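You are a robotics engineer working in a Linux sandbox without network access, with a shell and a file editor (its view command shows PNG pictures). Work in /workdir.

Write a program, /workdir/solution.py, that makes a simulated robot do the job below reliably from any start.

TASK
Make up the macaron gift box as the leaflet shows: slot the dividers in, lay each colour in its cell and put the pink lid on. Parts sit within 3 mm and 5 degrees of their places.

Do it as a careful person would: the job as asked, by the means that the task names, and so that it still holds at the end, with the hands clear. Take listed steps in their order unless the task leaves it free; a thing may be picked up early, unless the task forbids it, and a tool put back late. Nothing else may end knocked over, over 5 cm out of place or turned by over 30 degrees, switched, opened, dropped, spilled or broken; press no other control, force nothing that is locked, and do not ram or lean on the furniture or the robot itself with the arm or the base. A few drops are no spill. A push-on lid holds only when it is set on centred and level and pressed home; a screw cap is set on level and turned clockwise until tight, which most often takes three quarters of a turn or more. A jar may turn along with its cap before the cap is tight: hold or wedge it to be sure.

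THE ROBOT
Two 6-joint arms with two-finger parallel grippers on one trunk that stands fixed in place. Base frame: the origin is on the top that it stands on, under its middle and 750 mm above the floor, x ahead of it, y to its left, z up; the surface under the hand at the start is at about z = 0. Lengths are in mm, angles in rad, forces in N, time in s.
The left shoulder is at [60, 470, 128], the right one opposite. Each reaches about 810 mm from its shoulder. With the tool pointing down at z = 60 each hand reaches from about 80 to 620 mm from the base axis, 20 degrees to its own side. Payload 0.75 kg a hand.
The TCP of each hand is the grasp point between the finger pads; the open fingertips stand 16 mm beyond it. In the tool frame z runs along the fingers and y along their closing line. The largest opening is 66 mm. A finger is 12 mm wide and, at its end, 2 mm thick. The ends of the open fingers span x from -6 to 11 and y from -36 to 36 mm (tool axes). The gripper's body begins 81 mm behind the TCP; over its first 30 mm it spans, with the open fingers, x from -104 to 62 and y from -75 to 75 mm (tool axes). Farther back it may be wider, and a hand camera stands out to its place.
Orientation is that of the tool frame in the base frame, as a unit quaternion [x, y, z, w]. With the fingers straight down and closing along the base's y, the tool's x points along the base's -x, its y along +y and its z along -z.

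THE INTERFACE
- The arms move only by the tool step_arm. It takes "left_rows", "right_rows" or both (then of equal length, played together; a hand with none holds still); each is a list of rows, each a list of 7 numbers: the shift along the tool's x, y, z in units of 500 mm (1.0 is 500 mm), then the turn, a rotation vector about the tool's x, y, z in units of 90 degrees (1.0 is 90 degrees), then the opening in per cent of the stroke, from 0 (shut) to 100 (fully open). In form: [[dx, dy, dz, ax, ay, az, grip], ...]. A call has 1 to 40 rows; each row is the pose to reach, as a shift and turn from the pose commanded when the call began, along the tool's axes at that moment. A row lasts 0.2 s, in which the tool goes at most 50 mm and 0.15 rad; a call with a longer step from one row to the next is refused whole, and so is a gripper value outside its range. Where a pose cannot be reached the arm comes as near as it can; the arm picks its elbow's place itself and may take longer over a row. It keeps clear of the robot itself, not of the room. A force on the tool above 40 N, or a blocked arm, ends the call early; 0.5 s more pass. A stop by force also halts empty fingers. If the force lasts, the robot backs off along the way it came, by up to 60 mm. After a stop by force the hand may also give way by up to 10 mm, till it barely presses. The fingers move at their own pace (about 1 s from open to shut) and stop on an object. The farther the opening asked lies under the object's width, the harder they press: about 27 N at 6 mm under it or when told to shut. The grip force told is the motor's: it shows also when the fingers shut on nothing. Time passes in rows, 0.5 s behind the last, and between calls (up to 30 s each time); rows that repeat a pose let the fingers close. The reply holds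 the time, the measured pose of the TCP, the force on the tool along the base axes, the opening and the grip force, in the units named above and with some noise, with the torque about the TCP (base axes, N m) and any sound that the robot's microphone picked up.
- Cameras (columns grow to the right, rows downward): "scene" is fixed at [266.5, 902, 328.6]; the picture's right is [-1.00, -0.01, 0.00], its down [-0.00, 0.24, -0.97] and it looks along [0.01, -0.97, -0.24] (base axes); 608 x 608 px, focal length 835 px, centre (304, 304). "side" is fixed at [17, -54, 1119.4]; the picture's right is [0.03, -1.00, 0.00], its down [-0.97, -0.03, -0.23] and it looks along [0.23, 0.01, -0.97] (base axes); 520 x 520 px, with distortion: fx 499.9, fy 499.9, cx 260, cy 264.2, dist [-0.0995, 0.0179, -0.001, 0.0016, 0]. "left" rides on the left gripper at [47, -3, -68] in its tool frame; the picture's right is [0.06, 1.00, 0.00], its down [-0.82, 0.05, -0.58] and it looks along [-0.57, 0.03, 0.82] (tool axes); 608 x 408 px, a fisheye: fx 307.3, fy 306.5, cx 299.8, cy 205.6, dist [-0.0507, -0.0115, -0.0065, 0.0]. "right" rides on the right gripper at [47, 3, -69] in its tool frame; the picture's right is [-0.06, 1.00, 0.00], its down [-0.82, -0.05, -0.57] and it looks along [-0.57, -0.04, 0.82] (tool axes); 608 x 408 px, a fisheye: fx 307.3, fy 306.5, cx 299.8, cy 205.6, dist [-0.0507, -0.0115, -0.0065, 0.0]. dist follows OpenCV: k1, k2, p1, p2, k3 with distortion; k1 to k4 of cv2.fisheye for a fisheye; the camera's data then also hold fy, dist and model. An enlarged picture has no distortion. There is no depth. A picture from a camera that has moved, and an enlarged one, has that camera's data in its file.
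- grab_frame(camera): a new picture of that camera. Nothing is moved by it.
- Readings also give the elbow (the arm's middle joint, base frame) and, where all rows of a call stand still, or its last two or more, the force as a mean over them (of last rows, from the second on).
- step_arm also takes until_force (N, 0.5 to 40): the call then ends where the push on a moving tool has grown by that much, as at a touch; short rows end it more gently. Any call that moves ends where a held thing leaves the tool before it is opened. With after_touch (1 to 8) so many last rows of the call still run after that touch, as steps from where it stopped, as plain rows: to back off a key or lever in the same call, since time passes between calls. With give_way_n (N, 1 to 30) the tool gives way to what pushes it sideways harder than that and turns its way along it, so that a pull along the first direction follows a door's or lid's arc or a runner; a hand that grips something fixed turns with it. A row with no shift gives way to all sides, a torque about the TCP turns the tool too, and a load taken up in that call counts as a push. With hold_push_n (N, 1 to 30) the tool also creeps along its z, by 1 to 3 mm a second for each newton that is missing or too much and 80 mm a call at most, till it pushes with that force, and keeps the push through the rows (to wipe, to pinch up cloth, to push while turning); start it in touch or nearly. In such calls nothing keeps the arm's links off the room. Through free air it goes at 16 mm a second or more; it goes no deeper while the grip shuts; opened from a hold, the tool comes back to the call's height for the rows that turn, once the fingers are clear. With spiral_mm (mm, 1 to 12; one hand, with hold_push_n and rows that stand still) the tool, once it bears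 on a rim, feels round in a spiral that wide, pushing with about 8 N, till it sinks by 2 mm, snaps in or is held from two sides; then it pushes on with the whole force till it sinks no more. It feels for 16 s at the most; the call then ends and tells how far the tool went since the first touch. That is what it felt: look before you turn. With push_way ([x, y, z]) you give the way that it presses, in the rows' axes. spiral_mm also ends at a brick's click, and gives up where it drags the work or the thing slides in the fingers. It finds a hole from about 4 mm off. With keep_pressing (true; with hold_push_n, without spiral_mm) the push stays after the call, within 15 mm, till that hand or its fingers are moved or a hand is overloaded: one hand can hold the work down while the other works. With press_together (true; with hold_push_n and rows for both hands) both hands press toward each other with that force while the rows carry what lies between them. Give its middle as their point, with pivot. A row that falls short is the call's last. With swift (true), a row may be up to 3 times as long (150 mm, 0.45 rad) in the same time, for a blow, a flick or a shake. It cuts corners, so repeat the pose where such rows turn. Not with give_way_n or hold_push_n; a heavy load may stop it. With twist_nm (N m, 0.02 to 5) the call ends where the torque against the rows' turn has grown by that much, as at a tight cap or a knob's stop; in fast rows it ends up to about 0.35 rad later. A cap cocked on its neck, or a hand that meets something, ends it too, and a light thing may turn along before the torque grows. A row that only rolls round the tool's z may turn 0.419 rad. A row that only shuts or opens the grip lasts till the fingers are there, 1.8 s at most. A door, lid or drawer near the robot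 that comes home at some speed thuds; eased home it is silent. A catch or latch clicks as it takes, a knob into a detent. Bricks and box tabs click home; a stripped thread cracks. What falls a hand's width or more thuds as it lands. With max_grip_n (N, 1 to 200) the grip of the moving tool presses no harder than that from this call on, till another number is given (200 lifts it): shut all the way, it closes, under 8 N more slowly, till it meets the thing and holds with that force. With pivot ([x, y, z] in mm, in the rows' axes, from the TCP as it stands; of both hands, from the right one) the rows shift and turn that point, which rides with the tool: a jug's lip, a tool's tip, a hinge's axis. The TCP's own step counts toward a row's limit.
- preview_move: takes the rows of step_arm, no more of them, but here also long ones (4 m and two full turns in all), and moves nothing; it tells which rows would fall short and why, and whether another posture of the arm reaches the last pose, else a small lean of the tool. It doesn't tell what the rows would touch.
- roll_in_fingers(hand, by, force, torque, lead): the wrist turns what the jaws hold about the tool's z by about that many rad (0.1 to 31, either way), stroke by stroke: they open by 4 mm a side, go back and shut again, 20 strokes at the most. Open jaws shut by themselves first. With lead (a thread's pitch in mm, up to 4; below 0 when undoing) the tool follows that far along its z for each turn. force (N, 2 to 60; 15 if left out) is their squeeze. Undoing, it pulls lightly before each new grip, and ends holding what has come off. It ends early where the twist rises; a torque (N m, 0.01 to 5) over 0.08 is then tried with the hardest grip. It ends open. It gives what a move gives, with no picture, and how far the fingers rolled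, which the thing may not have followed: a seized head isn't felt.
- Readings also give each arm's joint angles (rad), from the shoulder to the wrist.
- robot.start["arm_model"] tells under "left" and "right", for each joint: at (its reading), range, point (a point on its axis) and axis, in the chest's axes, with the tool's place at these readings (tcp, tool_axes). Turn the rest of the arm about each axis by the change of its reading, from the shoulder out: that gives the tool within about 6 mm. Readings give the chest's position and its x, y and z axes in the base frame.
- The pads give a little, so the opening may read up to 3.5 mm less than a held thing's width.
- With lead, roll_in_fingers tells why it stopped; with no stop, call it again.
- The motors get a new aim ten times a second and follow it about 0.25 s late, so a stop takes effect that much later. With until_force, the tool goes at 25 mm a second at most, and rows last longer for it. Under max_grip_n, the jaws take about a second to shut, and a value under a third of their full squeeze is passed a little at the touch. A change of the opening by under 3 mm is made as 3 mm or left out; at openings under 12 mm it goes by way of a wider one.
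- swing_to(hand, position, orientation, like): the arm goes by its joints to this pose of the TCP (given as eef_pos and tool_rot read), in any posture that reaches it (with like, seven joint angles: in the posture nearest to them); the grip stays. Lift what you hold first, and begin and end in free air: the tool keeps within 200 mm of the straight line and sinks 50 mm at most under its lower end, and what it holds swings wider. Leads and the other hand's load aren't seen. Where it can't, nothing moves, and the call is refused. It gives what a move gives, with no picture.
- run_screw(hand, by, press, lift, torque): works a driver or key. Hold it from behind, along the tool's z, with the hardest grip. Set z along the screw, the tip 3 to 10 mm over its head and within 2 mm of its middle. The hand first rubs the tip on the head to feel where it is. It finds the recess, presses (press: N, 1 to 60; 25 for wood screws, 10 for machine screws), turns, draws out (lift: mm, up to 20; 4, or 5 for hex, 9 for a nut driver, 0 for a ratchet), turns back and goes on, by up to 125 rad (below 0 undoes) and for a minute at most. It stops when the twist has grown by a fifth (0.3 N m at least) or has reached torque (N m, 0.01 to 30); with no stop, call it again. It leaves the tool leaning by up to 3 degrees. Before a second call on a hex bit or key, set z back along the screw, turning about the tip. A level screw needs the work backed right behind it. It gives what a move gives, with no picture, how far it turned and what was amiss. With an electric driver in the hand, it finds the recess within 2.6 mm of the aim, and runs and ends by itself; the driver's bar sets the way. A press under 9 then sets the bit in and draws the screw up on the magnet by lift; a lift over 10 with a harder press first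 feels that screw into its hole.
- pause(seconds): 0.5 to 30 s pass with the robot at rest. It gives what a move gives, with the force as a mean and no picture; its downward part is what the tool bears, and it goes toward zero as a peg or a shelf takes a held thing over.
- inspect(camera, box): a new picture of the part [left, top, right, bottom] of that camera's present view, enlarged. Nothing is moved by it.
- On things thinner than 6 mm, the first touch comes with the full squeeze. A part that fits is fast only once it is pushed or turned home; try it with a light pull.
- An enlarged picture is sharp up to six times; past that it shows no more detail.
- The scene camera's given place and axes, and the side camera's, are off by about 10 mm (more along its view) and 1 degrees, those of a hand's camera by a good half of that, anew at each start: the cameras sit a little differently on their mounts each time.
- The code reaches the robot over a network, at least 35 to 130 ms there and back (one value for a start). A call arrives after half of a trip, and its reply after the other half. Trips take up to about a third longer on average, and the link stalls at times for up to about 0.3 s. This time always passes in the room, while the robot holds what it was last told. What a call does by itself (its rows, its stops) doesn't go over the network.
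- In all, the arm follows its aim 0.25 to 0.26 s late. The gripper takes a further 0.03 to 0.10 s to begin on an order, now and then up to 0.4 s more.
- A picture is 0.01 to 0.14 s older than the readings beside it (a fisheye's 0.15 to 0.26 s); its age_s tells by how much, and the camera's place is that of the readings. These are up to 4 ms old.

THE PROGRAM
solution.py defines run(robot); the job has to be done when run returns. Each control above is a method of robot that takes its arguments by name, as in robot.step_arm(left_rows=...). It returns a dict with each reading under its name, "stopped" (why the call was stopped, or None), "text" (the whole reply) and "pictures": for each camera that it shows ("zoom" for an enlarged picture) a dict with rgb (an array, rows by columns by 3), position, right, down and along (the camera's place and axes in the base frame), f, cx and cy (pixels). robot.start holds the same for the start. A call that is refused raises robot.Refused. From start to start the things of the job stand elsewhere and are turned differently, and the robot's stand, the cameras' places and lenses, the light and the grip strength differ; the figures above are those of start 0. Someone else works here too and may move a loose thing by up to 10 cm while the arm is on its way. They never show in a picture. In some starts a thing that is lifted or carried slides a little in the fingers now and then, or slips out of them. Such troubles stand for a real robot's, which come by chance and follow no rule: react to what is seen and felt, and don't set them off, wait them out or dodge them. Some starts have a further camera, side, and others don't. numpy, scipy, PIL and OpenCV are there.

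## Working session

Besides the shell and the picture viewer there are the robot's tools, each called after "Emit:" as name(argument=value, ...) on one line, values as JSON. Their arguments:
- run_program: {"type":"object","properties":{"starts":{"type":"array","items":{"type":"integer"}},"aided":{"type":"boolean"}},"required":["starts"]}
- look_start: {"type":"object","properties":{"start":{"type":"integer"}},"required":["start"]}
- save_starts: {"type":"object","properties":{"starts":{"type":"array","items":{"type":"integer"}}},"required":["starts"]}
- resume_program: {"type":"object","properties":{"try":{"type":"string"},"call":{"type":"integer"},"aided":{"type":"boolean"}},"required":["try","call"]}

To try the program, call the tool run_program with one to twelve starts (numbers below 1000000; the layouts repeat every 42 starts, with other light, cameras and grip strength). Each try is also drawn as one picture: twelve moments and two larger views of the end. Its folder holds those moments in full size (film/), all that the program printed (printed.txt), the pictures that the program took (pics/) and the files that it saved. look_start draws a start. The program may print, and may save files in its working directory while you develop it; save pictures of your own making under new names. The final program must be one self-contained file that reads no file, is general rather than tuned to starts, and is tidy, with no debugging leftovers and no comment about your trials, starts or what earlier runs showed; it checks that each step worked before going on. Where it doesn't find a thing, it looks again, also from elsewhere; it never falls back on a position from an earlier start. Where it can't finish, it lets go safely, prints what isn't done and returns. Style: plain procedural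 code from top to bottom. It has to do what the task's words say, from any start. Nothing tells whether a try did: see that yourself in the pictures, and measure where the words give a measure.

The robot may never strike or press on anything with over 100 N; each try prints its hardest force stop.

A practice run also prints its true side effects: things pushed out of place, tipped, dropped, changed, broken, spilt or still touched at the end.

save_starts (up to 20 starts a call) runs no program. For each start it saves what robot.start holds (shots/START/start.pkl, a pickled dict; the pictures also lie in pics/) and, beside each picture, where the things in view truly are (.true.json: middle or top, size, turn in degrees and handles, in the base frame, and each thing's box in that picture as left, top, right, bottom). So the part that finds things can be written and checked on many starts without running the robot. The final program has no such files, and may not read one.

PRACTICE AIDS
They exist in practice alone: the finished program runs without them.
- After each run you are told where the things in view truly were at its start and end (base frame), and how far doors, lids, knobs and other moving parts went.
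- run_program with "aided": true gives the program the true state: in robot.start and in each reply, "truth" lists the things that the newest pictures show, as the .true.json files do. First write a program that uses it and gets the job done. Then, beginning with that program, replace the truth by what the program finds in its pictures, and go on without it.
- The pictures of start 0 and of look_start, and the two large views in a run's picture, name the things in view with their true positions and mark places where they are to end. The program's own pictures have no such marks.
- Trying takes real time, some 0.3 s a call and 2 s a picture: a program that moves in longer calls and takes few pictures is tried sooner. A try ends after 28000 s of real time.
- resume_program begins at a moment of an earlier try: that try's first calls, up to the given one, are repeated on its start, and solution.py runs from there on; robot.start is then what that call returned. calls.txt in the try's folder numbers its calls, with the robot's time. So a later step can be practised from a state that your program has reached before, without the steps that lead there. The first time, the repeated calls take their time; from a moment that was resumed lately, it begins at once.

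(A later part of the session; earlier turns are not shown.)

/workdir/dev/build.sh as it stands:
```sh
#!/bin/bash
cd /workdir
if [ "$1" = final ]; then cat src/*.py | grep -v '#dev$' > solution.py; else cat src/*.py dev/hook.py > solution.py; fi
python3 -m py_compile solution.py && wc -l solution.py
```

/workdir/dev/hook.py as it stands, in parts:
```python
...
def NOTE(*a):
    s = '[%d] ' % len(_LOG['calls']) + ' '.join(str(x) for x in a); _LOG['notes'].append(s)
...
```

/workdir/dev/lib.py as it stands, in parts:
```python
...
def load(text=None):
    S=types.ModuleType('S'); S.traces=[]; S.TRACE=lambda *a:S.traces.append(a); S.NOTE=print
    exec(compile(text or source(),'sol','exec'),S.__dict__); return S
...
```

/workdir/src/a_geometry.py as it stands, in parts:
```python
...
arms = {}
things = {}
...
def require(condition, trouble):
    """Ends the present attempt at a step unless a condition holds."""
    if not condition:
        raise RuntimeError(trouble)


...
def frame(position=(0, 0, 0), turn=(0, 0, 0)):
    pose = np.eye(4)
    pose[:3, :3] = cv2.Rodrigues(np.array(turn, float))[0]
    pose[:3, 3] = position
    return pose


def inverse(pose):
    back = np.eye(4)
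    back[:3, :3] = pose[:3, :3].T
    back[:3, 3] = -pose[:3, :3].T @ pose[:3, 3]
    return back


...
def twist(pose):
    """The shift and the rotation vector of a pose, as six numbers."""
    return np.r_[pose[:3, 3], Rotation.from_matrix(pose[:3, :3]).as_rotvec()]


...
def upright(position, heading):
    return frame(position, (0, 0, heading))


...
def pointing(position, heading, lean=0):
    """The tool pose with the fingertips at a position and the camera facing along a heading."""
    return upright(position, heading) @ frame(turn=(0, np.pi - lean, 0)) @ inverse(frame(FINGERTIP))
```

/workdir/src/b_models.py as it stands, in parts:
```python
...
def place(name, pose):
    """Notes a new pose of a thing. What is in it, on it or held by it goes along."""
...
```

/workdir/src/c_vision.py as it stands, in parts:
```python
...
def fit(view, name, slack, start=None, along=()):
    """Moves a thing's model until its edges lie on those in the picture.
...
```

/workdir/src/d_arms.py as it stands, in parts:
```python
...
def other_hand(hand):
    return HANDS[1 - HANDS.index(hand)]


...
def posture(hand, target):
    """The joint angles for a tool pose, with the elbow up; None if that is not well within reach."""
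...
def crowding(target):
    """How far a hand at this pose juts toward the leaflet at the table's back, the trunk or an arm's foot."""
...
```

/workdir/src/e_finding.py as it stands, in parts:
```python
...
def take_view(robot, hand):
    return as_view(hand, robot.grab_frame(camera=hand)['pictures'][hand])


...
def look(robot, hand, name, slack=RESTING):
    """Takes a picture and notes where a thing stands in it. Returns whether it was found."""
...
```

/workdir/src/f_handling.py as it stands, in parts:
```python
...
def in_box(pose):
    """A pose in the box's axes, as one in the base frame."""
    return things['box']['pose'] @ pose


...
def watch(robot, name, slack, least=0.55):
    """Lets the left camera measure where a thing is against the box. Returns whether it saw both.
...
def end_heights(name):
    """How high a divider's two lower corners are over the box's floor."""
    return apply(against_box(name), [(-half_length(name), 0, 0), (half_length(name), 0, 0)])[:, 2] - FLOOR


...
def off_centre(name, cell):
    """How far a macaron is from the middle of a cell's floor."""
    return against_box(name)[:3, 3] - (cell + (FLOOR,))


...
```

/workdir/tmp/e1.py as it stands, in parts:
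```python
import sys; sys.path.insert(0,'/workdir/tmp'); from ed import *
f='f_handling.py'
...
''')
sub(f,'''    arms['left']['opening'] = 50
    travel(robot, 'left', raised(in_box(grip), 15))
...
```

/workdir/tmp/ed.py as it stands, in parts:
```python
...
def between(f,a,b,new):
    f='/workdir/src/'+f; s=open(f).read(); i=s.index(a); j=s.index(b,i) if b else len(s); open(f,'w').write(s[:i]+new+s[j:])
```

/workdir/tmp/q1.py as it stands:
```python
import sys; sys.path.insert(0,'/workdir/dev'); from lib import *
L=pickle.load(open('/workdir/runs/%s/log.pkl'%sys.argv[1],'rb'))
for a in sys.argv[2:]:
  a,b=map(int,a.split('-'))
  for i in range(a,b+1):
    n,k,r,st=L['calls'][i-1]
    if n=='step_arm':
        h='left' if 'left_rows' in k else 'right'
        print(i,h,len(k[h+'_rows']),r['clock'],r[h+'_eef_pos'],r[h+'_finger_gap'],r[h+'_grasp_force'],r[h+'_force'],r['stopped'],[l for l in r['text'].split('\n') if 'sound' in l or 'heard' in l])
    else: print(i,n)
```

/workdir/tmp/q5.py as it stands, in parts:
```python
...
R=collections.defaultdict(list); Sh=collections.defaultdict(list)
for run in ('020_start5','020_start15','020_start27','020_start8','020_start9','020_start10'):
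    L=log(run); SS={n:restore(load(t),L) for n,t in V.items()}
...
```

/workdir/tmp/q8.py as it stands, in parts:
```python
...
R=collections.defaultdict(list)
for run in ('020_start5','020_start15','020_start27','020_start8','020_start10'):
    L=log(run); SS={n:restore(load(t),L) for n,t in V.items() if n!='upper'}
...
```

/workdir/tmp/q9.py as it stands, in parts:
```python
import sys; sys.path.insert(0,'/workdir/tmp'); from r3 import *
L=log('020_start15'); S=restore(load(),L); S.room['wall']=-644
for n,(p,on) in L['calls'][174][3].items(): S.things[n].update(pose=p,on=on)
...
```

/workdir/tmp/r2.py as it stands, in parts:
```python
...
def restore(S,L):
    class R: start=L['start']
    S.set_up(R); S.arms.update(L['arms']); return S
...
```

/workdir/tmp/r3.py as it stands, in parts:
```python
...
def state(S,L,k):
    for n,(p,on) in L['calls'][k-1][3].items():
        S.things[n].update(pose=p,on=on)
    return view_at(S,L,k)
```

```bash
cd /workdir && python3 - <<'EOF'
s=open('tmp/e1.py').read()
s=s[:s.index("sub(f,'''    arms['left']['opening'] = 50")]
s+='''sub(f,"arms['left']['opening'] = 50","arms['left']['opening'] = 47")
sub(f,"off_centre(name, cell)) < 1.8:","off_centre(name, cell)) < 1.9:")
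'''
exec(s)
EOF
cat > tmp/t1.py <<'EOF'
import sys; sys.path.insert(0,'/workdir/tmp'); from r3 import *
for run in ('020_start10','020_start8','020_start9','020_start27','020_start5','020_start15'):
    L=log(run); S=restore(load(),L); S.NOTE=lambda *a:None
    for n in L['notes']:
        if 'left at' in n:
            k=int(n[1:n.index(']')])
            for j in range(k+1,k+3):
                if L['calls'][j-1][0]=='grab_frame': break
            v=state(S,L,j)
            name=[d for d in S.SEATS if S.things[d]['on']=='box'][-1]
            p,s=S.fit(v,'box',S.RESTING); S.place('box',p)
            q,s2=S.fit(v,name,(3, 0.7, 0.5, 0.02, 0.005, 0.01))
            print(run,j,name,round(s,2),round(s2,2),S.twist(S.inverse(S.things[name]['pose'])@q)*(1,1,1,57,57,57))
EOF
python3 tmp/t1.py
```

```text
020_start10 103 long divider 1.0 0.79 [ 0.45 -0.33  0.03 -0.4  -0.03  0.11]
020_start10 146 short divider 1 0.99 0.68 [ 0.13  0.02  0.01 -0.05 -0.01 -0.12]
020_start10 181 short divider 2 0.98 0.71 [ 0.09 -0.15  0.01  0.08 -0.01 -0.2 ]
020_start10 217 short divider 3 0.97 0.67 [ 0.08  0.29  0.   -0.12 -0.01  0.06]
020_start8 103 long divider 1.0 0.72 [-0.1   0.41  0.06 -0.26 -0.01  0.11]
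020_start8 134 short divider 1 0.99 0.64 [ 0.54  0.47  0.01  0.65 -0.   -0.08]
020_start8 172 short divider 2 0.98 0.64 [ 0.   -0.04  0.06  0.03  0.01  0.21]
020_start8 218 short divider 3 0.95 0.62 [ 0.05  0.7   0.01  0.73 -0.    0.03]
020_start9 100 long divider 1.0 0.87 [ 0.87 -0.08  0.   -0.66 -0.03  0.19]
020_start9 131 short divider 1 0.98 0.68 [ 0.06 -0.35  0.   -0.66 -0.   -0.17]
020_start9 167 short divider 2 0.97 0.71 [ 0.11 -0.39  0.01 -0.13 -0.   -0.02]
020_start9 202 short divider 3 0.97 0.67 [-0.15 -0.06  0.   -0.68 -0.01 -0.14]
020_start27 123 long divider 1.0 0.63 [ 0.53 -0.01  0.02 -0.59 -0.02  0.14]
020_start27 155 short divider 1 0.99 0.72 [ 0.24 -0.4   0.01 -1.37 -0.01  0.03]
020_start27 189 short divider 2 0.98 0.69 [ 0.1  -0.25  0.   -0.43 -0.01  0.14]
020_start27 225 short divider 3 0.95 0.68 [ 0.14 -0.39  0.01 -0.6  -0.01  0.06]
020_start5 100 long divider 1.0 0.52 [ 0.64 -0.22  0.03 -0.29 -0.02  0.01]
020_start5 129 short divider 1 0.98 0.68 [ 0.29 -0.34  0.01 -1.46 -0.02  0.  ]
020_start5 159 short divider 2 0.98 0.72 [ 0.2  -0.52  0.01 -1.71 -0.01  0.16]
020_start5 194 short divider 3 0.96 0.72 [ 1.01 -0.19 -0.   -0.86  0.01  0.24]
020_start15 103 long divider 1.0 0.62 [ 0.74 -0.75  0.01 -1.66  0.01  0.1 ]
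020_start15 132 short divider 1 1.0 0.71 [ 0.06 -1.23  0.02 -2.09 -0.01 -0.1 ]
020_start15 169 short divider 2 0.99 0.74 [-0.62 -0.8  -0.01 -1.76 -0.    0.26]
020_start15 222 short divider 3 0.96 0.7 [ 0.16 -0.68  0.01 -1.81 -0.    0.25]
```

```bash
cd /workdir && grep -h -B1 "left at" runs/01[78]*/notes.txt runs/020*/notes.txt | grep -v "^--" | awk '/refine/{s=$(NF>0?6:6); l=$0} /left at/{print l " | " $0}' | sed -E 's/.*divider( [123])? ([0-9.]+) .*\|.*left at/\2/' | sort -n | head -8
cat > tmp/e2.py <<'EOF'
import sys; sys.path.insert(0,'/workdir/tmp'); from ed import *
f='f_handling.py'
between(f,"    require(is_home(robot, name, (2, 0.5","\n\n# ---------------------------------------------------------------- the macarons",'''    require(watch(robot, name, (2, 0.5, 4, 0.01, 0.04, 0.005), 0.25), f'the {name} is not to be seen in its slot')
    NOTE('left at', end_heights(name))  #dev
    require(end_heights(name).max() < 2.5, f'the {name} stands too high')
    place(name, in_box(seat))
    things[name]['on'] = 'box'
    look(robot, 'right', 'box')
''')
EOF
python3 tmp/e2.py; dev/build.sh
```

```text
0.51 True [0.22 0.92]
0.52 True [0.91 1.76]
0.57 True [0.94 1.78]
0.65 True [-0.69  0.35]
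0.69 True [0.31 0.93]
0.74 True [0.61 0.61]
0.75 True [0.44 0.72]
0.76 True [-0.42  0.37]
1614 solution.py
```

Emit:
run_program(starts=[11,12,13,14,16,17,18,19,20,21])

```text
start 11: the program ran to its end; ended at 695 s after 444 calls; force stops 0; side effects: none; picture: runs/021_start11/film.png
truly, at the start (base frame, mm): gift box middle [321.0, -34.0, 13.0], turned 19.0 degrees; long divider middle [226.0, -303.0, 20.0], turned -108.0 degrees; short divider middle [135.0, -273.0, 20.0], turned -108.0 degrees; short divider middle [166.0, -283.0, 20.0], turned -108.0 degrees; short divider middle [196.0, -293.0, 20.0], turned -108.0 degrees; red macaron middle [276.0, 240.0, 17.0], turned -108.0 degrees; orange macaron middle [323.0, 149.0, 17.0], turned -71.0 degrees; blue macaron middle [229.0, 332.0, 17.0], turned -34.0 degrees; beige macaron middle [184.0, 193.0, 17.0], turned 3.0 degrees; blue macaron middle [253.0, 171.0, 17.0], turned -97.0 degrees; beige macaron middle [298.0, 310.0, 17.0], turned -60.0 degrees; red macaron middle [345.0, 218.0, 17.0], turned -23.0 degrees; orange macaron middle [206.0, 263.0, 17.0], turned 14.0 degrees; gift box lid middle [438.0, -293.0, 26.0], turned -158.0 degrees; black macaron middle [368.0, 288.0, 17.0], turned -108.0 degrees; square tray middle [276.0, 240.0, 6.0], turned -108.0 degrees
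truly, at the end (base frame, mm): gift box middle [221.0, -4.0, 13.0], turned 0.0 degrees; long divider middle [221.0, -4.0, 16.0], turned 0.0 degrees; short divider middle [171.0, -4.0, 16.0], turned -90.0 degrees; short divider middle [271.0, -4.0, 16.0], turned -90.0 degrees; short divider middle [221.0, -4.0, 16.0], turned -90.0 degrees; red macaron middle [246.0, 22.0, 17.0], turned -135.0 degrees; orange macaron middle [197.0, -28.0, 17.0], turned -100.0 degrees; blue macaron middle [146.0, 21.0, 17.0], turned -34.0 degrees; beige macaron middle [196.0, 22.0, 17.0], turned -12.0 degrees; blue macaron middle [247.0, -29.0, 17.0], turned -112.0 degrees; beige macaron middle [296.0, -29.0, 17.0], turned -90.0 degrees; red macaron middle [146.0, -28.0, 17.0], turned -68.0 degrees; orange macaron middle [296.0, 22.0, 17.0], turned 0.0 degrees; gift box lid middle [222.0, -4.0, 32.0], turned 180.0 degrees; black macaron middle [368.0, 288.0, 17.0], turned -108.0 degrees; divider rack middle [181.0, -288.0, 8.0], turned -109.0 degrees
The gift box is made up.

start 12: the program ran to its end; ended at 784 s after 470 calls; force stops 0; side effects: none; picture: runs/021_start12/film.png
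truly, at the start (base frame, mm): gift box middle [386.0, 36.0, 13.0], turned -15.0 degrees; long divider middle [303.0, -187.0, 20.0], turned -93.0 degrees; short divider middle [207.0, -182.0, 20.0], turned -93.0 degrees; short divider middle [239.0, -183.0, 20.0], turned -93.0 degrees; short divider middle [271.0, -185.0, 20.0], turned -93.0 degrees; red macaron middle [375.0, 275.0, 17.0], turned -81.0 degrees; orange macaron middle [459.0, 214.0, 17.0], turned -44.0 degrees; blue macaron middle [292.0, 336.0, 17.0], turned -7.0 degrees; beige macaron middle [315.0, 191.0, 17.0], turned 30.0 degrees; blue macaron middle [387.0, 203.0, 17.0], turned -70.0 degrees; beige macaron middle [364.0, 347.0, 17.0], turned -33.0 degrees; red macaron middle [447.0, 286.0, 17.0], turned 4.0 degrees; orange macaron middle [303.0, 263.0, 17.0], turned 41.0 degrees; gift box lid middle [454.0, -247.0, 26.0], turned -78.0 degrees; divider rack middle [255.0, -184.0, 8.0], turned -93.0 degrees; square tray middle [375.0, 275.0, 6.0], turned -81.0 degrees
truly, at the end (base frame, mm): gift box middle [212.0, 1.0, 13.0], turned -1.0 degrees; long divider middle [212.0, 1.0, 16.0], turned -1.0 degrees; short divider middle [162.0, 2.0, 16.0], turned -91.0 degrees; short divider middle [262.0, 0.0, 16.0], turned -91.0 degrees; short divider middle [212.0, 1.0, 16.0], turned -91.0 degrees; red macaron middle [136.0, -23.0, 17.0], turned -126.0 degrees; orange macaron middle [187.0, -24.0, 17.0], turned 61.0 degrees; blue macaron middle [237.0, -24.0, 17.0], turned -48.0 degrees; beige macaron middle [187.0, 27.0, 17.0], turned 0.0 degrees; blue macaron middle [137.0, 28.0, 17.0], turned -69.0 degrees; beige macaron middle [287.0, -24.0, 17.0], turned -78.0 degrees; red macaron middle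 [238.0, 26.0, 17.0], turned -71.0 degrees; orange macaron middle [287.0, 26.0, 17.0], turned 10.0 degrees; gift box lid middle [212.0, 1.0, 32.0], turned 180.0 degrees; black macaron middle [436.0, 358.0, 17.0], turned -81.0 degrees; square tray middle [375.0, 275.0, 6.0], turned -81.0 degrees
The gift box is made up.

start 13: the program ran to its end; ended at 775 s after 470 calls; force stops 0; side effects: none; picture: runs/021_start13/film.png
truly, at the start (base frame, mm): gift box middle [368.0, 40.0, 13.0], turned -89.0 degrees; long divider middle [338.0, -281.0, 20.0], turned -102.0 degrees; short divider middle [244.0, -261.0, 20.0], turned -102.0 degrees; short divider middle [275.0, -267.0, 20.0], turned -102.0 degrees; short divider middle [307.0, -274.0, 20.0], turned -102.0 degrees; red macaron middle [369.0, 318.0, 17.0], turned -93.0 degrees; orange macaron middle [439.0, 242.0, 17.0], turned -56.0 degrees; blue macaron middle [300.0, 394.0, 17.0], turned -19.0 degrees; beige macaron middle [293.0, 248.0, 17.0], turned 18.0 degrees; blue macaron middle [366.0, 245.0, 17.0], turned -82.0 degrees; beige macaron middle [373.0, 391.0, 17.0], turned -45.0 degrees; red macaron middle [442.0, 314.0, 17.0], turned -8.0 degrees; orange macaron middle [296.0, 321.0, 17.0], turned 29.0 degrees; gift box lid middle [583.0, -325.0, 26.0], turned -114.0 degrees; black macaron middle [446.0, 387.0, 17.0], turned -93.0 degrees; square tray middle [369.0, 318.0, 6.0], turned -93.0 degrees
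truly, at the end (base frame, mm): gift box middle [216.0, -5.0, 13.0], turned 179.0 degrees; long divider middle [216.0, -5.0, 16.0], turned -1.0 degrees; short divider middle [266.0, -6.0, 16.0], turned -91.0 degrees; short divider middle [166.0, -4.0, 16.0], turned -91.0 degrees; short divider middle [216.0, -5.0, 16.0], turned -91.0 degrees; red macaron middle [292.0, 18.0, 17.0], turned -137.0 degrees; orange macaron middle [140.0, -28.0, 17.0], turned -161.0 degrees; blue macaron middle [290.0, -32.0, 17.0], turned -29.0 degrees; beige macaron middle [240.0, -30.0, 17.0], turned -13.0 degrees; blue macaron middle [192.0, 21.0, 17.0], turned -113.0 degrees; beige macaron middle [141.0, 22.0, 17.0], turned -30.0 degrees; red macaron middle [190.0, -28.0, 17.0], turned -54.0 degrees; orange macaron middle [241.0, 19.0, 17.0], turned -2.0 degrees; gift box lid middle [216.0, -5.0, 32.0], turned -1.0 degrees; square tray middle [369.0, 318.0, 6.0], turned -93.0 degrees; black macaron middle [445.0, 388.0, 17.0], turned -93.0 degrees
Trouble: the box is no longer where it was.
The gift box is made up.

start 14: the program ran to its end; ended at 753 s after 454 calls; force stops 0; side effects: none; picture: runs/021_start14/film.png
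truly, at the start (base frame, mm): gift box middle [261.0, -14.0, 13.0], turned 143.0 degrees; long divider middle [298.0, -289.0, 20.0], turned -69.0 degrees; short divider middle [208.0, -323.0, 20.0], turned -69.0 degrees; short divider middle [238.0, -311.0, 20.0], turned -69.0 degrees; short divider middle [268.0, -300.0, 20.0], turned -69.0 degrees; red macaron middle [340.0, 278.0, 17.0], turned -80.0 degrees; orange macaron middle [425.0, 219.0, 17.0], turned -43.0 degrees; blue macaron middle [255.0, 337.0, 17.0], turned -6.0 degrees; beige macaron middle [281.0, 193.0, 17.0], turned 31.0 degrees; blue macaron middle [353.0, 206.0, 17.0], turned -69.0 degrees; beige macaron middle [327.0, 350.0, 17.0], turned -32.0 degrees; red macaron middle [412.0, 291.0, 17.0], turned 5.0 degrees; orange macaron middle [268.0, 265.0, 17.0], turned 42.0 degrees; gift box lid middle [424.0, -307.0, 26.0], turned -89.0 degrees; square tray middle [340.0, 278.0, 6.0], turned -80.0 degrees; divider rack middle [253.0, -306.0, 8.0], turned -69.0 degrees
truly, at the end (base frame, mm): gift box middle [228.0, -3.0, 13.0], turned -179.0 degrees; long divider middle [228.0, -3.0, 16.0], turned 1.0 degrees; short divider middle [178.0, -3.0, 16.0], turned -89.0 degrees; short divider middle [278.0, -2.0, 16.0], turned -89.0 degrees; short divider middle [228.0, -3.0, 16.0], turned -89.0 degrees; red macaron middle [253.0, 23.0, 17.0], turned -110.0 degrees; orange macaron middle [203.0, -29.0, 17.0], turned -27.0 degrees; blue macaron middle [153.0, 23.0, 17.0], turned -5.0 degrees; beige macaron middle [202.0, 21.0, 17.0], turned 1.0 degrees; blue macaron middle [254.0, -28.0, 17.0], turned -99.0 degrees; beige macaron middle [303.0, -28.0, 17.0], turned -77.0 degrees; red macaron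 middle [153.0, -29.0, 17.0], turned -69.0 degrees; orange macaron middle [304.0, 23.0, 17.0], turned 27.0 degrees; gift box lid middle [228.0, -4.0, 32.0], turned 1.0 degrees; black macaron middle [399.0, 363.0, 17.0], turned -80.0 degrees; divider rack middle [254.0, -305.0, 8.0], turned -69.0 degrees
The gift box is made up.

start 16: the program ran to its end; ended at 725 s after 440 calls; force stops 0; side effects: none; picture: runs/021_start16/film.png
truly, at the start (base frame, mm): gift box middle [238.0, -98.0, 13.0], turned -32.0 degrees; long divider middle [321.0, -321.0, 20.0], turned -107.0 degrees; short divider middle [229.0, -293.0, 20.0], turned -107.0 degrees; short divider middle [259.0, -303.0, 20.0], turned -107.0 degrees; short divider middle [290.0, -312.0, 20.0], turned -107.0 degrees; red macaron middle [239.0, 217.0, 17.0], turned -76.0 degrees; orange macaron middle [327.0, 163.0, 17.0], turned -39.0 degrees; blue macaron middle [151.0, 270.0, 17.0], turned -2.0 degrees; beige macaron middle [186.0, 128.0, 17.0], turned 35.0 degrees; blue macaron middle [257.0, 146.0, 17.0], turned -65.0 degrees; beige macaron middle [221.0, 287.0, 17.0], turned -28.0 degrees; red macaron middle [310.0, 234.0, 17.0], turned 9.0 degrees; orange macaron middle [168.0, 199.0, 17.0], turned 46.0 degrees; gift box lid middle [456.0, -250.0, 26.0], turned -81.0 degrees; square tray middle [239.0, 217.0, 6.0], turned -76.0 degrees; divider rack middle [275.0, -307.0, 8.0], turned -107.0 degrees
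truly, at the end (base frame, mm): gift box middle [237.0, -25.0, 13.0], turned 17.0 degrees; long divider middle [236.0, -26.0, 16.0], turned 17.0 degrees; short divider middle [188.0, -40.0, 16.0], turned -73.0 degrees; short divider middle [284.0, -11.0, 16.0], turned -73.0 degrees; short divider middle [236.0, -25.0, 16.0], turned -73.0 degrees; red macaron middle [172.0, -70.0, 17.0], turned -91.0 degrees; orange macaron middle [220.0, -56.0, 17.0], turned -71.0 degrees; blue macaron middle [268.0, -43.0, 17.0], turned -3.0 degrees; beige macaron middle [316.0, -28.0, 17.0], turned 36.0 degrees; blue macaron middle [158.0, -24.0, 17.0], turned 56.0 degrees; beige macaron middle [206.0, -7.0, 17.0], turned -58.0 degrees; red macaron middle [253.0, 6.0, 17.0], turned -22.0 degrees; orange macaron middle [302.0, 20.0, 17.0], turned 46.0 degrees; gift box lid middle [236.0, -26.0, 32.0], turned -163.0 degrees; black macaron middle [292.0, 305.0, 17.0], turned -76.0 degrees; divider rack middle [275.0, -307.0, 8.0], turned -106.0 degrees
The gift box is made up.

start 17: the program ran to its end; ended at 718 s after 444 calls; force stops 0; side effects: none; picture: runs/021_start17/film.png
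truly, at the start (base frame, mm): gift box middle [201.0, 6.0, 13.0], turned -34.0 degrees; long divider middle [225.0, -282.0, 20.0], turned -95.0 degrees; short divider middle [130.0, -273.0, 20.0], turned -95.0 degrees; short divider middle [161.0, -276.0, 20.0], turned -95.0 degrees; short divider middle [193.0, -279.0, 20.0], turned -95.0 degrees; red macaron middle [317.0, 314.0, 17.0], turned -107.0 degrees; orange macaron middle [365.0, 223.0, 17.0], turned -70.0 degrees; blue macaron middle [268.0, 405.0, 17.0], turned -33.0 degrees; beige macaron middle [225.0, 266.0, 17.0], turned 4.0 degrees; blue macaron middle [295.0, 244.0, 17.0], turned -96.0 degrees; beige macaron middle [338.0, 384.0, 17.0], turned -59.0 degrees; red macaron middle [386.0, 293.0, 17.0], turned -22.0 degrees; orange macaron middle [247.0, 336.0, 17.0], turned 15.0 degrees; gift box lid middle [365.0, -290.0, 26.0], turned 104.0 degrees; black macaron middle [408.0, 363.0, 17.0], turned -107.0 degrees; square tray middle [317.0, 314.0, 6.0], turned -107.0 degrees
truly, at the end (base frame, mm): gift box middle [212.0, -5.0, 13.0], turned 0.0 degrees; long divider middle [212.0, -5.0, 16.0], turned 0.0 degrees; short divider middle [162.0, -5.0, 16.0], turned 90.0 degrees; short divider middle [262.0, -4.0, 16.0], turned -90.0 degrees; short divider middle [212.0, -5.0, 16.0], turned -90.0 degrees; red macaron middle [236.0, 21.0, 17.0], turned -152.0 degrees; orange macaron middle [287.0, 21.0, 17.0], turned -99.0 degrees; blue macaron middle [237.0, -30.0, 17.0], turned -92.0 degrees; beige macaron middle [187.0, 20.0, 17.0], turned -25.0 degrees; blue macaron middle [136.0, 20.0, 17.0], turned -51.0 degrees; beige macaron middle [287.0, -29.0, 17.0], turned -104.0 degrees; red macaron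 middle [137.0, -30.0, 17.0], turned -82.0 degrees; orange macaron middle [186.0, -31.0, 17.0], turned -30.0 degrees; gift box lid middle [212.0, -5.0, 32.0], turned -180.0 degrees; black macaron middle [408.0, 363.0, 17.0], turned -107.0 degrees; square tray middle [317.0, 314.0, 6.0], turned -107.0 degrees
The gift box is made up.

start 18: the program ran to its end; ended at 713 s after 449 calls; force stops 0; side effects: none; picture: runs/021_start18/film.png
truly, at the start (base frame, mm): gift box middle [210.0, -51.0, 13.0], turned 163.0 degrees; long divider middle [159.0, -241.0, 20.0], turned -64.0 degrees; short divider middle [73.0, -282.0, 20.0], turned -64.0 degrees; short divider middle [102.0, -268.0, 20.0], turned -64.0 degrees; short divider middle [130.0, -255.0, 20.0], turned -64.0 degrees; red macaron middle [342.0, 244.0, 17.0], turned -111.0 degrees; orange macaron middle [384.0, 149.0, 17.0], turned -74.0 degrees; blue macaron middle [301.0, 338.0, 17.0], turned -37.0 degrees; beige macaron middle [248.0, 202.0, 17.0], turned 0.0 degrees; blue macaron middle [316.0, 176.0, 17.0], turned -100.0 degrees; beige macaron middle [369.0, 312.0, 17.0], turned -63.0 degrees; red macaron middle [410.0, 217.0, 17.0], turned -26.0 degrees; orange macaron middle [274.0, 270.0, 17.0], turned 11.0 degrees; gift box lid middle [318.0, -336.0, 26.0], turned 88.0 degrees; square tray middle [342.0, 244.0, 6.0], turned -111.0 degrees; black macaron middle [437.0, 285.0, 17.0], turned -111.0 degrees
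truly, at the end (base frame, mm): gift box middle [215.0, -8.0, 13.0], turned 179.0 degrees; long divider middle [214.0, -8.0, 16.0], turned -1.0 degrees; short divider middle [165.0, -7.0, 16.0], turned -91.0 degrees; short divider middle [265.0, -8.0, 16.0], turned -91.0 degrees; short divider middle [215.0, -7.0, 16.0], turned -91.0 degrees; red macaron middle [139.0, -32.0, 17.0], turned -158.0 degrees; orange macaron middle [291.0, 18.0, 17.0], turned -90.0 degrees; blue macaron middle [141.0, 19.0, 17.0], turned -53.0 degrees; beige macaron middle [189.0, 17.0, 17.0], turned -16.0 degrees; blue macaron middle [239.0, -33.0, 17.0], turned -131.0 degrees; beige macaron middle [290.0, -34.0, 17.0], turned -109.0 degrees; red macaron middle [240.0, 18.0, 17.0], turned -57.0 degrees; orange macaron middle [190.0, -32.0, 17.0], turned -21.0 degrees; gift box lid middle [215.0, -8.0, 32.0], turned 179.0 degrees; black macaron middle [437.0, 285.0, 17.0], turned -111.0 degrees; square tray middle [342.0, 244.0, 6.0], turned -111.0 degrees
The gift box is made up.

start 19: the program ran to its end; ended at 722 s after 452 calls; force stops 0; side effects: none; picture: runs/021_start19/film.png
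truly, at the start (base frame, mm): gift box middle [327.0, -10.0, 13.0], turned -165.0 degrees; long divider middle [295.0, -232.0, 20.0], turned -63.0 degrees; short divider middle [210.0, -276.0, 20.0], turned -63.0 degrees; short divider middle [238.0, -261.0, 20.0], turned -63.0 degrees; short divider middle [267.0, -247.0, 20.0], turned -63.0 degrees; red macaron middle [207.0, 270.0, 17.0], turned -77.0 degrees; orange macaron middle [295.0, 214.0, 17.0], turned -40.0 degrees; blue macaron middle [120.0, 325.0, 17.0], turned -3.0 degrees; beige macaron middle [152.0, 182.0, 17.0], turned 34.0 degrees; blue macaron middle [223.0, 198.0, 17.0], turned -66.0 degrees; beige macaron middle [191.0, 341.0, 17.0], turned -29.0 degrees; red macaron middle [279.0, 286.0, 17.0], turned 8.0 degrees; orange macaron middle [136.0, 254.0, 17.0], turned 45.0 degrees; gift box lid middle [498.0, -289.0, 26.0], turned 2.0 degrees; black macaron middle [263.0, 357.0, 17.0], turned -77.0 degrees; square tray middle [207.0, 270.0, 6.0], turned -77.0 degrees
truly, at the end (base frame, mm): gift box middle [220.0, 5.0, 13.0], turned 179.0 degrees; long divider middle [219.0, 5.0, 16.0], turned -1.0 degrees; short divider middle [169.0, 6.0, 16.0], turned -91.0 degrees; short divider middle [270.0, 5.0, 16.0], turned -91.0 degrees; short divider middle [220.0, 5.0, 16.0], turned -91.0 degrees; red macaron middle [245.0, 30.0, 17.0], turned -92.0 degrees; orange macaron middle [294.0, 28.0, 17.0], turned -56.0 degrees; blue macaron middle [245.0, -20.0, 17.0], turned -3.0 degrees; beige macaron middle [196.0, 30.0, 17.0], turned 34.0 degrees; blue macaron middle [145.0, 31.0, 17.0], turned -51.0 degrees; beige macaron middle [295.0, -21.0, 17.0], turned -45.0 degrees; red macaron middle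 [144.0, -19.0, 17.0], turned -37.0 degrees; orange macaron middle [196.0, -20.0, 17.0], turned 45.0 degrees; gift box lid middle [220.0, 6.0, 32.0], turned 179.0 degrees; black macaron middle [263.0, 357.0, 17.0], turned -77.0 degrees; divider rack middle [257.0, -252.0, 8.0], turned -63.0 degrees
The gift box is made up.

start 20: the program ran to its end; ended at 859 s after 501 calls; force stops 0; side effects: none; picture: runs/021_start20/film.png
truly, at the start (base frame, mm): gift box middle [284.0, -54.0, 13.0], turned -169.0 degrees; long divider middle [255.0, -305.0, 20.0], turned -93.0 degrees; short divider middle [159.0, -299.0, 20.0], turned -93.0 degrees; short divider middle [191.0, -301.0, 20.0], turned -93.0 degrees; short divider middle [223.0, -303.0, 20.0], turned -93.0 degrees; red macaron middle [243.0, 262.0, 17.0], turned -102.0 degrees; orange macaron middle [299.0, 175.0, 17.0], turned -65.0 degrees; blue macaron middle [187.0, 349.0, 17.0], turned -28.0 degrees; beige macaron middle [156.0, 206.0, 17.0], turned 9.0 degrees; blue macaron middle [228.0, 191.0, 17.0], turned -91.0 degrees; beige macaron middle [259.0, 333.0, 17.0], turned -54.0 degrees; red macaron middle [314.0, 246.0, 17.0], turned -17.0 degrees; orange macaron middle [172.0, 278.0, 17.0], turned 20.0 degrees; gift box lid middle [438.0, -308.0, 26.0], turned -82.0 degrees; black macaron middle [330.0, 318.0, 17.0], turned -102.0 degrees; square tray middle [243.0, 262.0, 6.0], turned -102.0 degrees
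truly, at the end (base frame, mm): gift box middle [225.0, -9.0, 13.0], turned 179.0 degrees; long divider middle [225.0, -9.0, 16.0], turned -1.0 degrees; short divider middle [174.0, -8.0, 16.0], turned -91.0 degrees; short divider middle [275.0, -9.0, 16.0], turned -91.0 degrees; short divider middle [224.0, -9.0, 16.0], turned -91.0 degrees; red macaron middle [149.0, -32.0, 17.0], turned -148.0 degrees; orange macaron middle [300.0, 16.0, 17.0], turned -81.0 degrees; blue macaron middle [249.0, -34.0, 17.0], turned -59.0 degrees; beige macaron middle [200.0, 17.0, 17.0], turned 8.0 degrees; blue macaron middle [150.0, 18.0, 17.0], turned -72.0 degrees; beige macaron middle [300.0, -35.0, 17.0], turned -86.0 degrees; red macaron middle [250.0, 17.0, 17.0], turned -46.0 degrees; orange macaron middle [199.0, -33.0, 17.0], turned 3.0 degrees; gift box lid middle [225.0, -9.0, 32.0], turned 179.0 degrees; black macaron middle [330.0, 318.0, 17.0], turned -102.0 degrees; divider rack middle [208.0, -302.0, 8.0], turned -93.0 degrees
Trouble: the box slipped out of the fingers.
Trouble: the box has moved.
Trouble: the box is no longer where it was.
The gift box is made up.

start 21: the program ran to its end; ended at 317 s after 155 calls; force stops 0; side effects: none; picture: runs/021_start21/film.png
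truly, at the start (base frame, mm): gift box middle [320.0, -66.0, 13.0], turned -115.0 degrees; long divider middle [317.0, -327.0, 20.0], turned -75.0 degrees; short divider middle [224.0, -353.0, 20.0], turned -75.0 degrees; short divider middle [255.0, -344.0, 20.0], turned -75.0 degrees; short divider middle [286.0, -336.0, 20.0], turned -75.0 degrees; red macaron middle [374.0, 283.0, 17.0], turned -116.0 degrees; orange macaron middle [409.0, 185.0, 17.0], turned -79.0 degrees; blue macaron middle [340.0, 380.0, 17.0], turned -42.0 degrees; beige macaron middle [277.0, 248.0, 17.0], turned -5.0 degrees; blue macaron middle [343.0, 217.0, 17.0], turned -105.0 degrees; beige macaron middle [406.0, 348.0, 17.0], turned -68.0 degrees; red macaron middle [440.0, 251.0, 17.0], turned -31.0 degrees; orange macaron middle [309.0, 314.0, 17.0], turned 6.0 degrees; gift box lid middle [555.0, -395.0, 26.0], turned -38.0 degrees; square tray middle [374.0, 283.0, 6.0], turned -116.0 degrees; black macaron middle [472.0, 317.0, 17.0], turned -116.0 degrees
truly, at the end (base frame, mm): gift box middle [215.0, 9.0, 13.0], turned 179.0 degrees; long divider middle [215.0, 9.0, 16.0], turned -1.0 degrees; short divider middle [226.0, -352.0, 20.0], turned -75.0 degrees; short divider middle [277.0, -81.0, 15.0], turned -89.0 degrees; short divider middle [215.0, 9.0, 16.0], turned -91.0 degrees; red macaron middle [374.0, 283.0, 17.0], turned -116.0 degrees; orange macaron middle [409.0, 185.0, 17.0], turned -79.0 degrees; blue macaron middle [340.0, 380.0, 17.0], turned -42.0 degrees; beige macaron middle [277.0, 248.0, 17.0], turned -5.0 degrees; blue macaron middle [343.0, 217.0, 17.0], turned -105.0 degrees; beige macaron middle [406.0, 348.0, 17.0], turned -68.0 degrees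; red macaron middle [440.0, 251.0, 17.0], turned -31.0 degrees; orange macaron middle [309.0, 314.0, 17.0], turned 6.0 degrees; gift box lid middle [555.0, -395.0, 26.0], turned -38.0 degrees; divider rack middle [273.0, -339.0, 8.0], turned -75.0 degrees; square tray middle [374.0, 283.0, 6.0], turned -116.0 degrees
Trouble: the short divider 2 slipped out of the fingers.
Not done: the short divider 2, the short divider 3, the blue macaron 1, the beige macaron 1, the red macaron 1, the orange macaron 1, the red macaron 2, the orange macaron 2, the blue macaron 2, the beige macaron 2, the last look at the blue macaron 1, the last look at the beige macaron 1, the last look at the red macaron 1, the last look at the orange macaron 1, the last look at the red macaron 2, the last look at the orange macaron 2, the last look at the blue macaron 2, the last look at the beige macaron 2, the lid.
```

```bash
cd /workdir && tail -8 runs/021_start21/notes.txt; python3 tmp/q1.py 021_start21 140-155 | cut -c1-170; ls runs/021_start21/pics | tail -4; python3 - <<'EOF'
import cv2,glob,numpy as np
f=sorted(glob.glob('/workdir/runs/021_start21/pics/*.png'))[-2:]
a=[cv2.imread(x) for x in f]; h=max(i.shape[0] for i in a)
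cv2.imwrite('/workdir/tmp/a.png',np.hstack([cv2.copyMakeBorder(i,0,h-i.shape[0],0,0,0) for i in a]))
EOF
grep -E "again|TROUB|MOVED|cut|no post|box move" runs/021*/notes.txt | cut -c1-170
```

```text
[129] refine left short divider 1 0.86 [-0.09 -0.03  0.1  -0.07 -0.04  0.08]
[129] left at [-0.17 -0.62]
[138] refine right short divider 2 0.98 [ 1.17 -1.09  0.05  0.01 -0.   -0.36]
[141] refine right short divider 2 0.96 [-0.84  0.19  0.2   0.41  0.    0.12]
[145] take short divider 2 0.8 [1.05 0.31 0.54]
[148] cut short right stopped in row 15 (right hand): the held thing left the tool; the commanded pose is now the measured one 
[148] TROUBLE the short divider 2 slipped out of the fingers 
[155] cpu 71
140 grab_frame
141 grab_frame
142 right 4 291.7 [262.1, -363.4, 32.2] 19.6 0.2 [0.4, 0.2, 1.5] None []
143 right 2 292.7 [262.3, -362.9, 35.1] 19.6 0.0 [1.4, 0.9, -0.8] None []
144 right 3 294.2 [262.0, -362.4, 35.2] 0.8 33.2 [2.4, 1.8, 0.3] None []
145 right 1 295.0 [262.0, -362.4, 35.2] 0.8 33.5 [0.2, 0.5, 0.7] None []
146 right 6 296.8 [262.6, -362.6, 65.8] 0.8 33.1 [0.4, 0.4, -1.4] None []
147 right 3 298.0 [262.4, -362.8, 86.5] 0.8 33.8 [0.9, 0.0, -2.1] None []
148 right 19 302.3 [268.5, -57.0, 99.4] 0.0 26.1 [-0.2, -0.5, -0.1] stopped in row 15 (right hand): the held thing left the tool; the commanded pose is now the measured o
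149 grab_frame
150 grab_frame
151 left 2 303.4 [39.8, 219.9, 105.8] 66.0 0.1 [-0.1, -1.2, -2.1] None []
152 left 3 304.6 [42.0, 221.2, 130.0] 66.0 0.1 [-0.5, 0.5, -2.6] None []
153 left 23 310.2 [298.3, 429.9, 203.4] 66.0 0.0 [-2.8, 0.7, -1.7] None []
154 right 3 311.5 [269.7, -55.5, 129.3] 66.0 0.0 [0.4, -0.4, -1.4] None []
155 right 22 316.7 [294.7, -427.0, 206.7] 66.0 0.1 [0.0, 0.3, -1.4] None []
178_right.json
178_right.png
179_scene.json
179_scene.png
runs/021_start11/notes.txt:[49] box move right [321.56 -35.87  -0.38] [210.  10.   0.] 0.0 534.6915091901124
runs/021_start12/notes.txt:[48] box move left [391.61  35.27  -0.1 ] [210.  10.   0.] 0.0 534.782217355813
runs/021_start13/notes.txt:[48] box move left [366.62  46.75  -0.23] [210.  10.   0.] 180.0 534.6073418874829
runs/021_start13/notes.txt:[51] MOVED box [-19.6    2.38   0.24] 1.0
runs/021_start13/notes.txt:[53] MOVED box [-70.28  10.02   0.66] 1.0
runs/021_start13/notes.txt:[53] TROUBLE the box is no longer where it was 
runs/021_start13/notes.txt:[66] box move left [277.02  59.77   0.19] [210.  10.   0.] 180.0 534.6073418874829
runs/021_start14/notes.txt:[49] box move right [253.75 -14.44  -0.3 ] [210.  10.   0.] 0.0 534.6915091901124
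runs/021_start16/notes.txt:[49] box move right [233.92 -97.06  -0.49] [220. -10.   0.] 15.0 540.5062239408246
runs/021_start17/notes.txt:[62] again [20.29 32.56]
runs/021_start17/notes.txt:[86] box move left [202.25   2.44  -0.61] [210.  10.   0.] 0.0 534.5652813267992
runs/021_start18/notes.txt:[49] box move right [210.42 -48.04  -0.45] [210.  10.   0.] 0.0 534.649417843132
runs/021_start19/notes.txt:[49] box move right [325.06 -12.73  -0.14] [210.  10.   0.] 0.0 534.7336159247892
runs/021_start20/notes.txt:[49] box move right [278.38 -51.18  -0.23] [210.  10.   0.] 0.0 534.782217355813
runs/021_start20/notes.txt:[60] cut short right stopped in row 6 (right hand): the held thing left the tool; the commanded pose is now the measured one 
runs/021_start20/notes.txt:[60] TROUBLE the box slipped out of the fingers 
runs/021_start20/notes.txt:[65] MOVED box [  8.86 -19.29   1.18] 0.71
runs/021_start20/notes.txt:[84] MOVED box [20.75  2.38 -0.36] 0.97
runs/021_start20/notes.txt:[84] TROUBLE the box has moved 
runs/021_start20/notes.txt:[95] box move left [243.37 -11.09  -0.09] [210.  10.   0.] 0.0 534.782217355813
runs/021_start20/notes.txt:[98] MOVED box [ 23.49 -38.77  -0.9 ] 1.0
runs/021_start20/notes.txt:[98] TROUBLE the box is no longer where it was 
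runs/021_start20/notes.txt:[103] MOVED box [ 22.36 -37.09   0.33] 0.98
runs/021_start20/notes.txt:[110] box move left [289.22 -86.95   0.33] [210.  10.   0.] 0.0 534.782217355813
runs/021_start21/notes.txt:[49] box move right [321.94 -66.34  -0.27] [210.  10.   0.] 0.0 534.6008043390881
runs/021_start21/notes.txt:[148] cut short right stopped in row 15 (right hand): the held thing left the tool; the commanded pose is now the measured one 
runs/021_start21/notes.txt:[148] TROUBLE the short divider 2 slipped out of the fingers 
```

View /workdir/tmp/a.png

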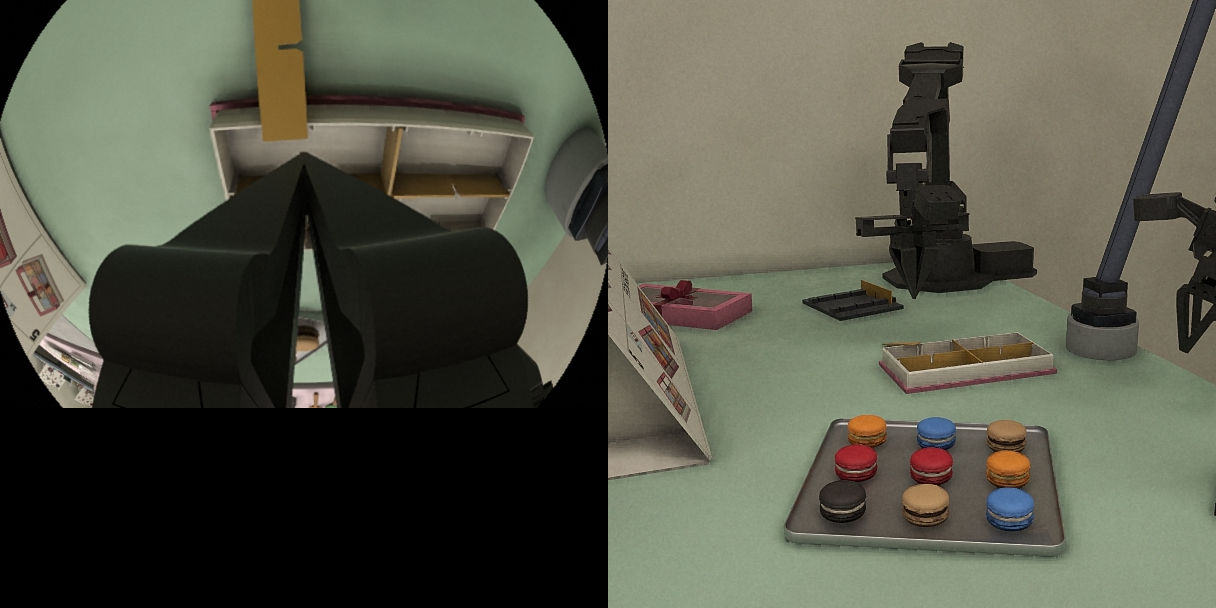

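```bash
cd /workdir && cat > tmp/t2.py <<'EOF'
import sys; sys.path.insert(0,'/workdir/tmp'); from r3 import *
L=log('021_start21'); S=restore(load(),L); S.NOTE=lambda *a:None
print(S.arms['left']['limits'].T)
G=lambda x,h:S.frame((x,0,11.5),(-np.pi/2,0,0))@S.pointing((0,0,-2),h)
def show(a): return 'none'.ljust(24) if a is None else ' '.join('%5.2f'%v for v in a[2:])+' '
for pk in ('left','right'):
  rc=S.other_hand(pk)
  for x,z in ((200,110),(260,110),(200,160)):
   for hd in (0,):
    for roll in (35,45,55):
      P=S.upright((x,0,z),hd+(np.pi if pk=='right' else 0))@S.frame(turn=(np.radians(roll),0,0))
      t=[P@G(30,0),P@G(30,np.pi)]; r=[P@T@S.DIVIDER_GRIP for T in S.HALF_TURNS]
      print(pk,x,z,hd,roll,'|',*[show(S.posture(pk,q))+'%3d'%S.crowding(q) for q in t],'|',*[show(S.posture(rc,q))+'%3d'%S.crowding(q) for q in r])
EOF
python3 tmp/t2.py; sed -n 45,66p runs/021_start20/notes.txt | cut -c1-150
```

```text
[[-3.05 -1.82  0.03 -3.05 -1.83 -3.05]
 [ 3.05  1.22  3.11  3.05  2.2   3.05]]
left 200 110 0 35 |  2.04  1.38  0.42 -0.18   0  2.05  1.38  0.41  2.97   0 |  1.89  0.31  0.60  1.02   0  1.84  0.40  0.64 -2.27   0
left 200 110 0 45 |  1.91  0.74  0.47  0.46   0  1.92  0.74  0.47 -2.67   0 |  2.05  0.71  0.40  0.62   0  2.00  0.81  0.46 -2.69   0
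left 200 110 0 55 |  1.76  0.36  0.65  0.85   0  1.77  0.36  0.64 -2.29   0 |  2.18  1.55  0.33 -0.23   0  2.12  1.49  0.43  2.90   0
left 260 110 0 35 |  1.90  1.26  0.54 -0.13   0 none                      0 |  1.79  0.41  0.68  0.83   0  1.72  0.47  0.73 -2.42   0
left 260 110 0 45 |  1.78  0.77  0.58  0.36   0  1.79  0.77  0.58 -2.78   0 |  1.95  0.80  0.51  0.43   0  1.87  0.84  0.58 -2.80   0
left 260 110 0 55 |  1.63  0.42  0.74  0.71   0  1.64  0.42  0.73 -2.43   0 |  2.08  1.41  0.47 -0.18   0  1.99  1.36  0.55  2.96   0
left 200 160 0 35 |  1.96  1.04  0.47  0.19   0  1.97  1.05  0.46 -2.95   0 |  1.79  0.25  0.76  1.10   0  1.74  0.33  0.79 -2.18   0
left 200 160 0 45 |  1.82  0.56  0.59  0.67   0  1.83  0.56  0.59 -2.46   0 |  1.95  0.51  0.53  0.85   0  1.90  0.61  0.58 -2.46   0
left 200 160 0 55 |  1.66  0.29  0.79  0.94   0  1.67  0.29  0.79 -2.20   0 |  2.10  1.07  0.37  0.28   0  2.05  1.13  0.47 -2.98   0
right 200 110 0 35 | none                     28 none                      0 |  1.84  0.37  0.64 -2.29   0  1.90  0.28  0.58  0.99   0
right 200 110 0 45 |  2.01  0.68  0.36 -2.45  38  2.00  0.66  0.38  0.70   0 |  2.00  0.77  0.46 -2.70   0  2.06  0.69  0.38  0.58   0
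right 200 110 0 55 |  1.86  0.29  0.57 -2.06  45  1.84  0.28  0.59  1.07   0 |  2.13  1.44  0.42  2.90   0  2.19  1.55  0.32 -0.29   0
right 260 110 0 35 |  2.05  1.44  0.42  2.97   0  2.03  1.39  0.43 -0.13   0 |  1.72  0.43  0.73 -2.45   0  1.80  0.38  0.66  0.80   0
right 260 110 0 45 |  1.92  0.79  0.47 -2.66   0  1.90  0.76  0.49  0.50   0 |  1.87  0.80  0.57 -2.81   0  1.96  0.78  0.49  0.40   0
right 260 110 0 55 |  1.77  0.40  0.65 -2.27   0  1.75  0.39  0.67  0.88   0 |  2.00  1.31  0.54  2.95   0  2.08  1.39  0.45 -0.23   0
right 200 160 0 35 |  2.06  1.05  0.33 -2.80  28  2.05  1.01  0.35  0.37   0 |  1.74  0.29  0.78 -2.20   0  1.80  0.22  0.74  1.07   0
right 200 160 0 45 |  1.92  0.47  0.50 -2.22  38  1.90  0.46  0.52  0.92   0 |  1.90  0.58  0.58 -2.48   0  1.96  0.48  0.51  0.82   0
right 200 160 0 55 |  1.76  0.23  0.73 -1.99  45  1.74  0.23  0.74  1.15   0 |  2.05  1.08  0.46 -2.99   0  2.11  1.06  0.36  0.24   0
[143] refine right box 0.99 [ 4.88 -1.32  0.42  0.02  0.01 -0.27]
[144] watch box 0.98 [ 0.87 -0.05 -0.21  0.01 -0.07  0.  ]
[144] refine left long divider 0.99 [-0.06 -0.33  0.77 -0.44  0.09  0.18]
[145] carry [-0.79 -0.76  1.76 -0.34  0.12 -0.  ] 0.8
[146] watch box 1.0 [ 0.37  0.66  0.08 -0.06  0.01 -0.12]
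[146] refine left long divider 0.98 [-0.48 -0.06  0.09 -0.16  0.17  0.63]
[151] watch box 1.0 [ 0.48 -0.03  0.18 -0.01 -0.07  0.07]
[151] refine left long divider 0.97 [ 0.04  0.25 -0.23  0.32  0.14  0.19]
[151] left at [ 0.87 -0.62]
[162] refine right short divider 1 0.98 [ 0.62 -0.92  0.03  0.53 -0.01 -0.14]
[165] refine right short divider 1 1.0 [-0.69  0.03 -0.07 -0.63  0.03 -0.08]
[169] take short divider 1 0.8 [ 0.05 -0.19  0.62]
[175] refine right box 0.97 [-0.32  0.12 -0.03  0.06 -0.    0.09]
[176] watch box 0.99 [ 2.54 -0.62  0.96  0.13 -0.28  0.04]
[176] refine left short divider 1 0.96 [-0.71  0.08 -0.23 -0.06 -0.33 -0.24]
[177] carry [ 0.34 -0.72  1.5  -0.2  -0.22  0.05] 0.8
[178] carry [ 0.39 -0.09  0.83 -0.07 -0.31  0.06] 0.8
[179] refine right box 0.98 [ 0.07 -4.63 -0.11 -0.12  0.01 -0.1 ]
[180] watch box 0.98 [-0.11 -0.18  0.25  0.09 -0.01  0.04]
[180] refine left short divider 1 0.96 [ 0.44  0.2   0.12  0.13  0.   -0.07]
[181] carry [-1.67  0.5   1.83  0.09  0.07 -0.02] 0.8
[182] watch box 0.99 [-0.08 -1.48  0.03 -0.01  0.02 -0.01]
```

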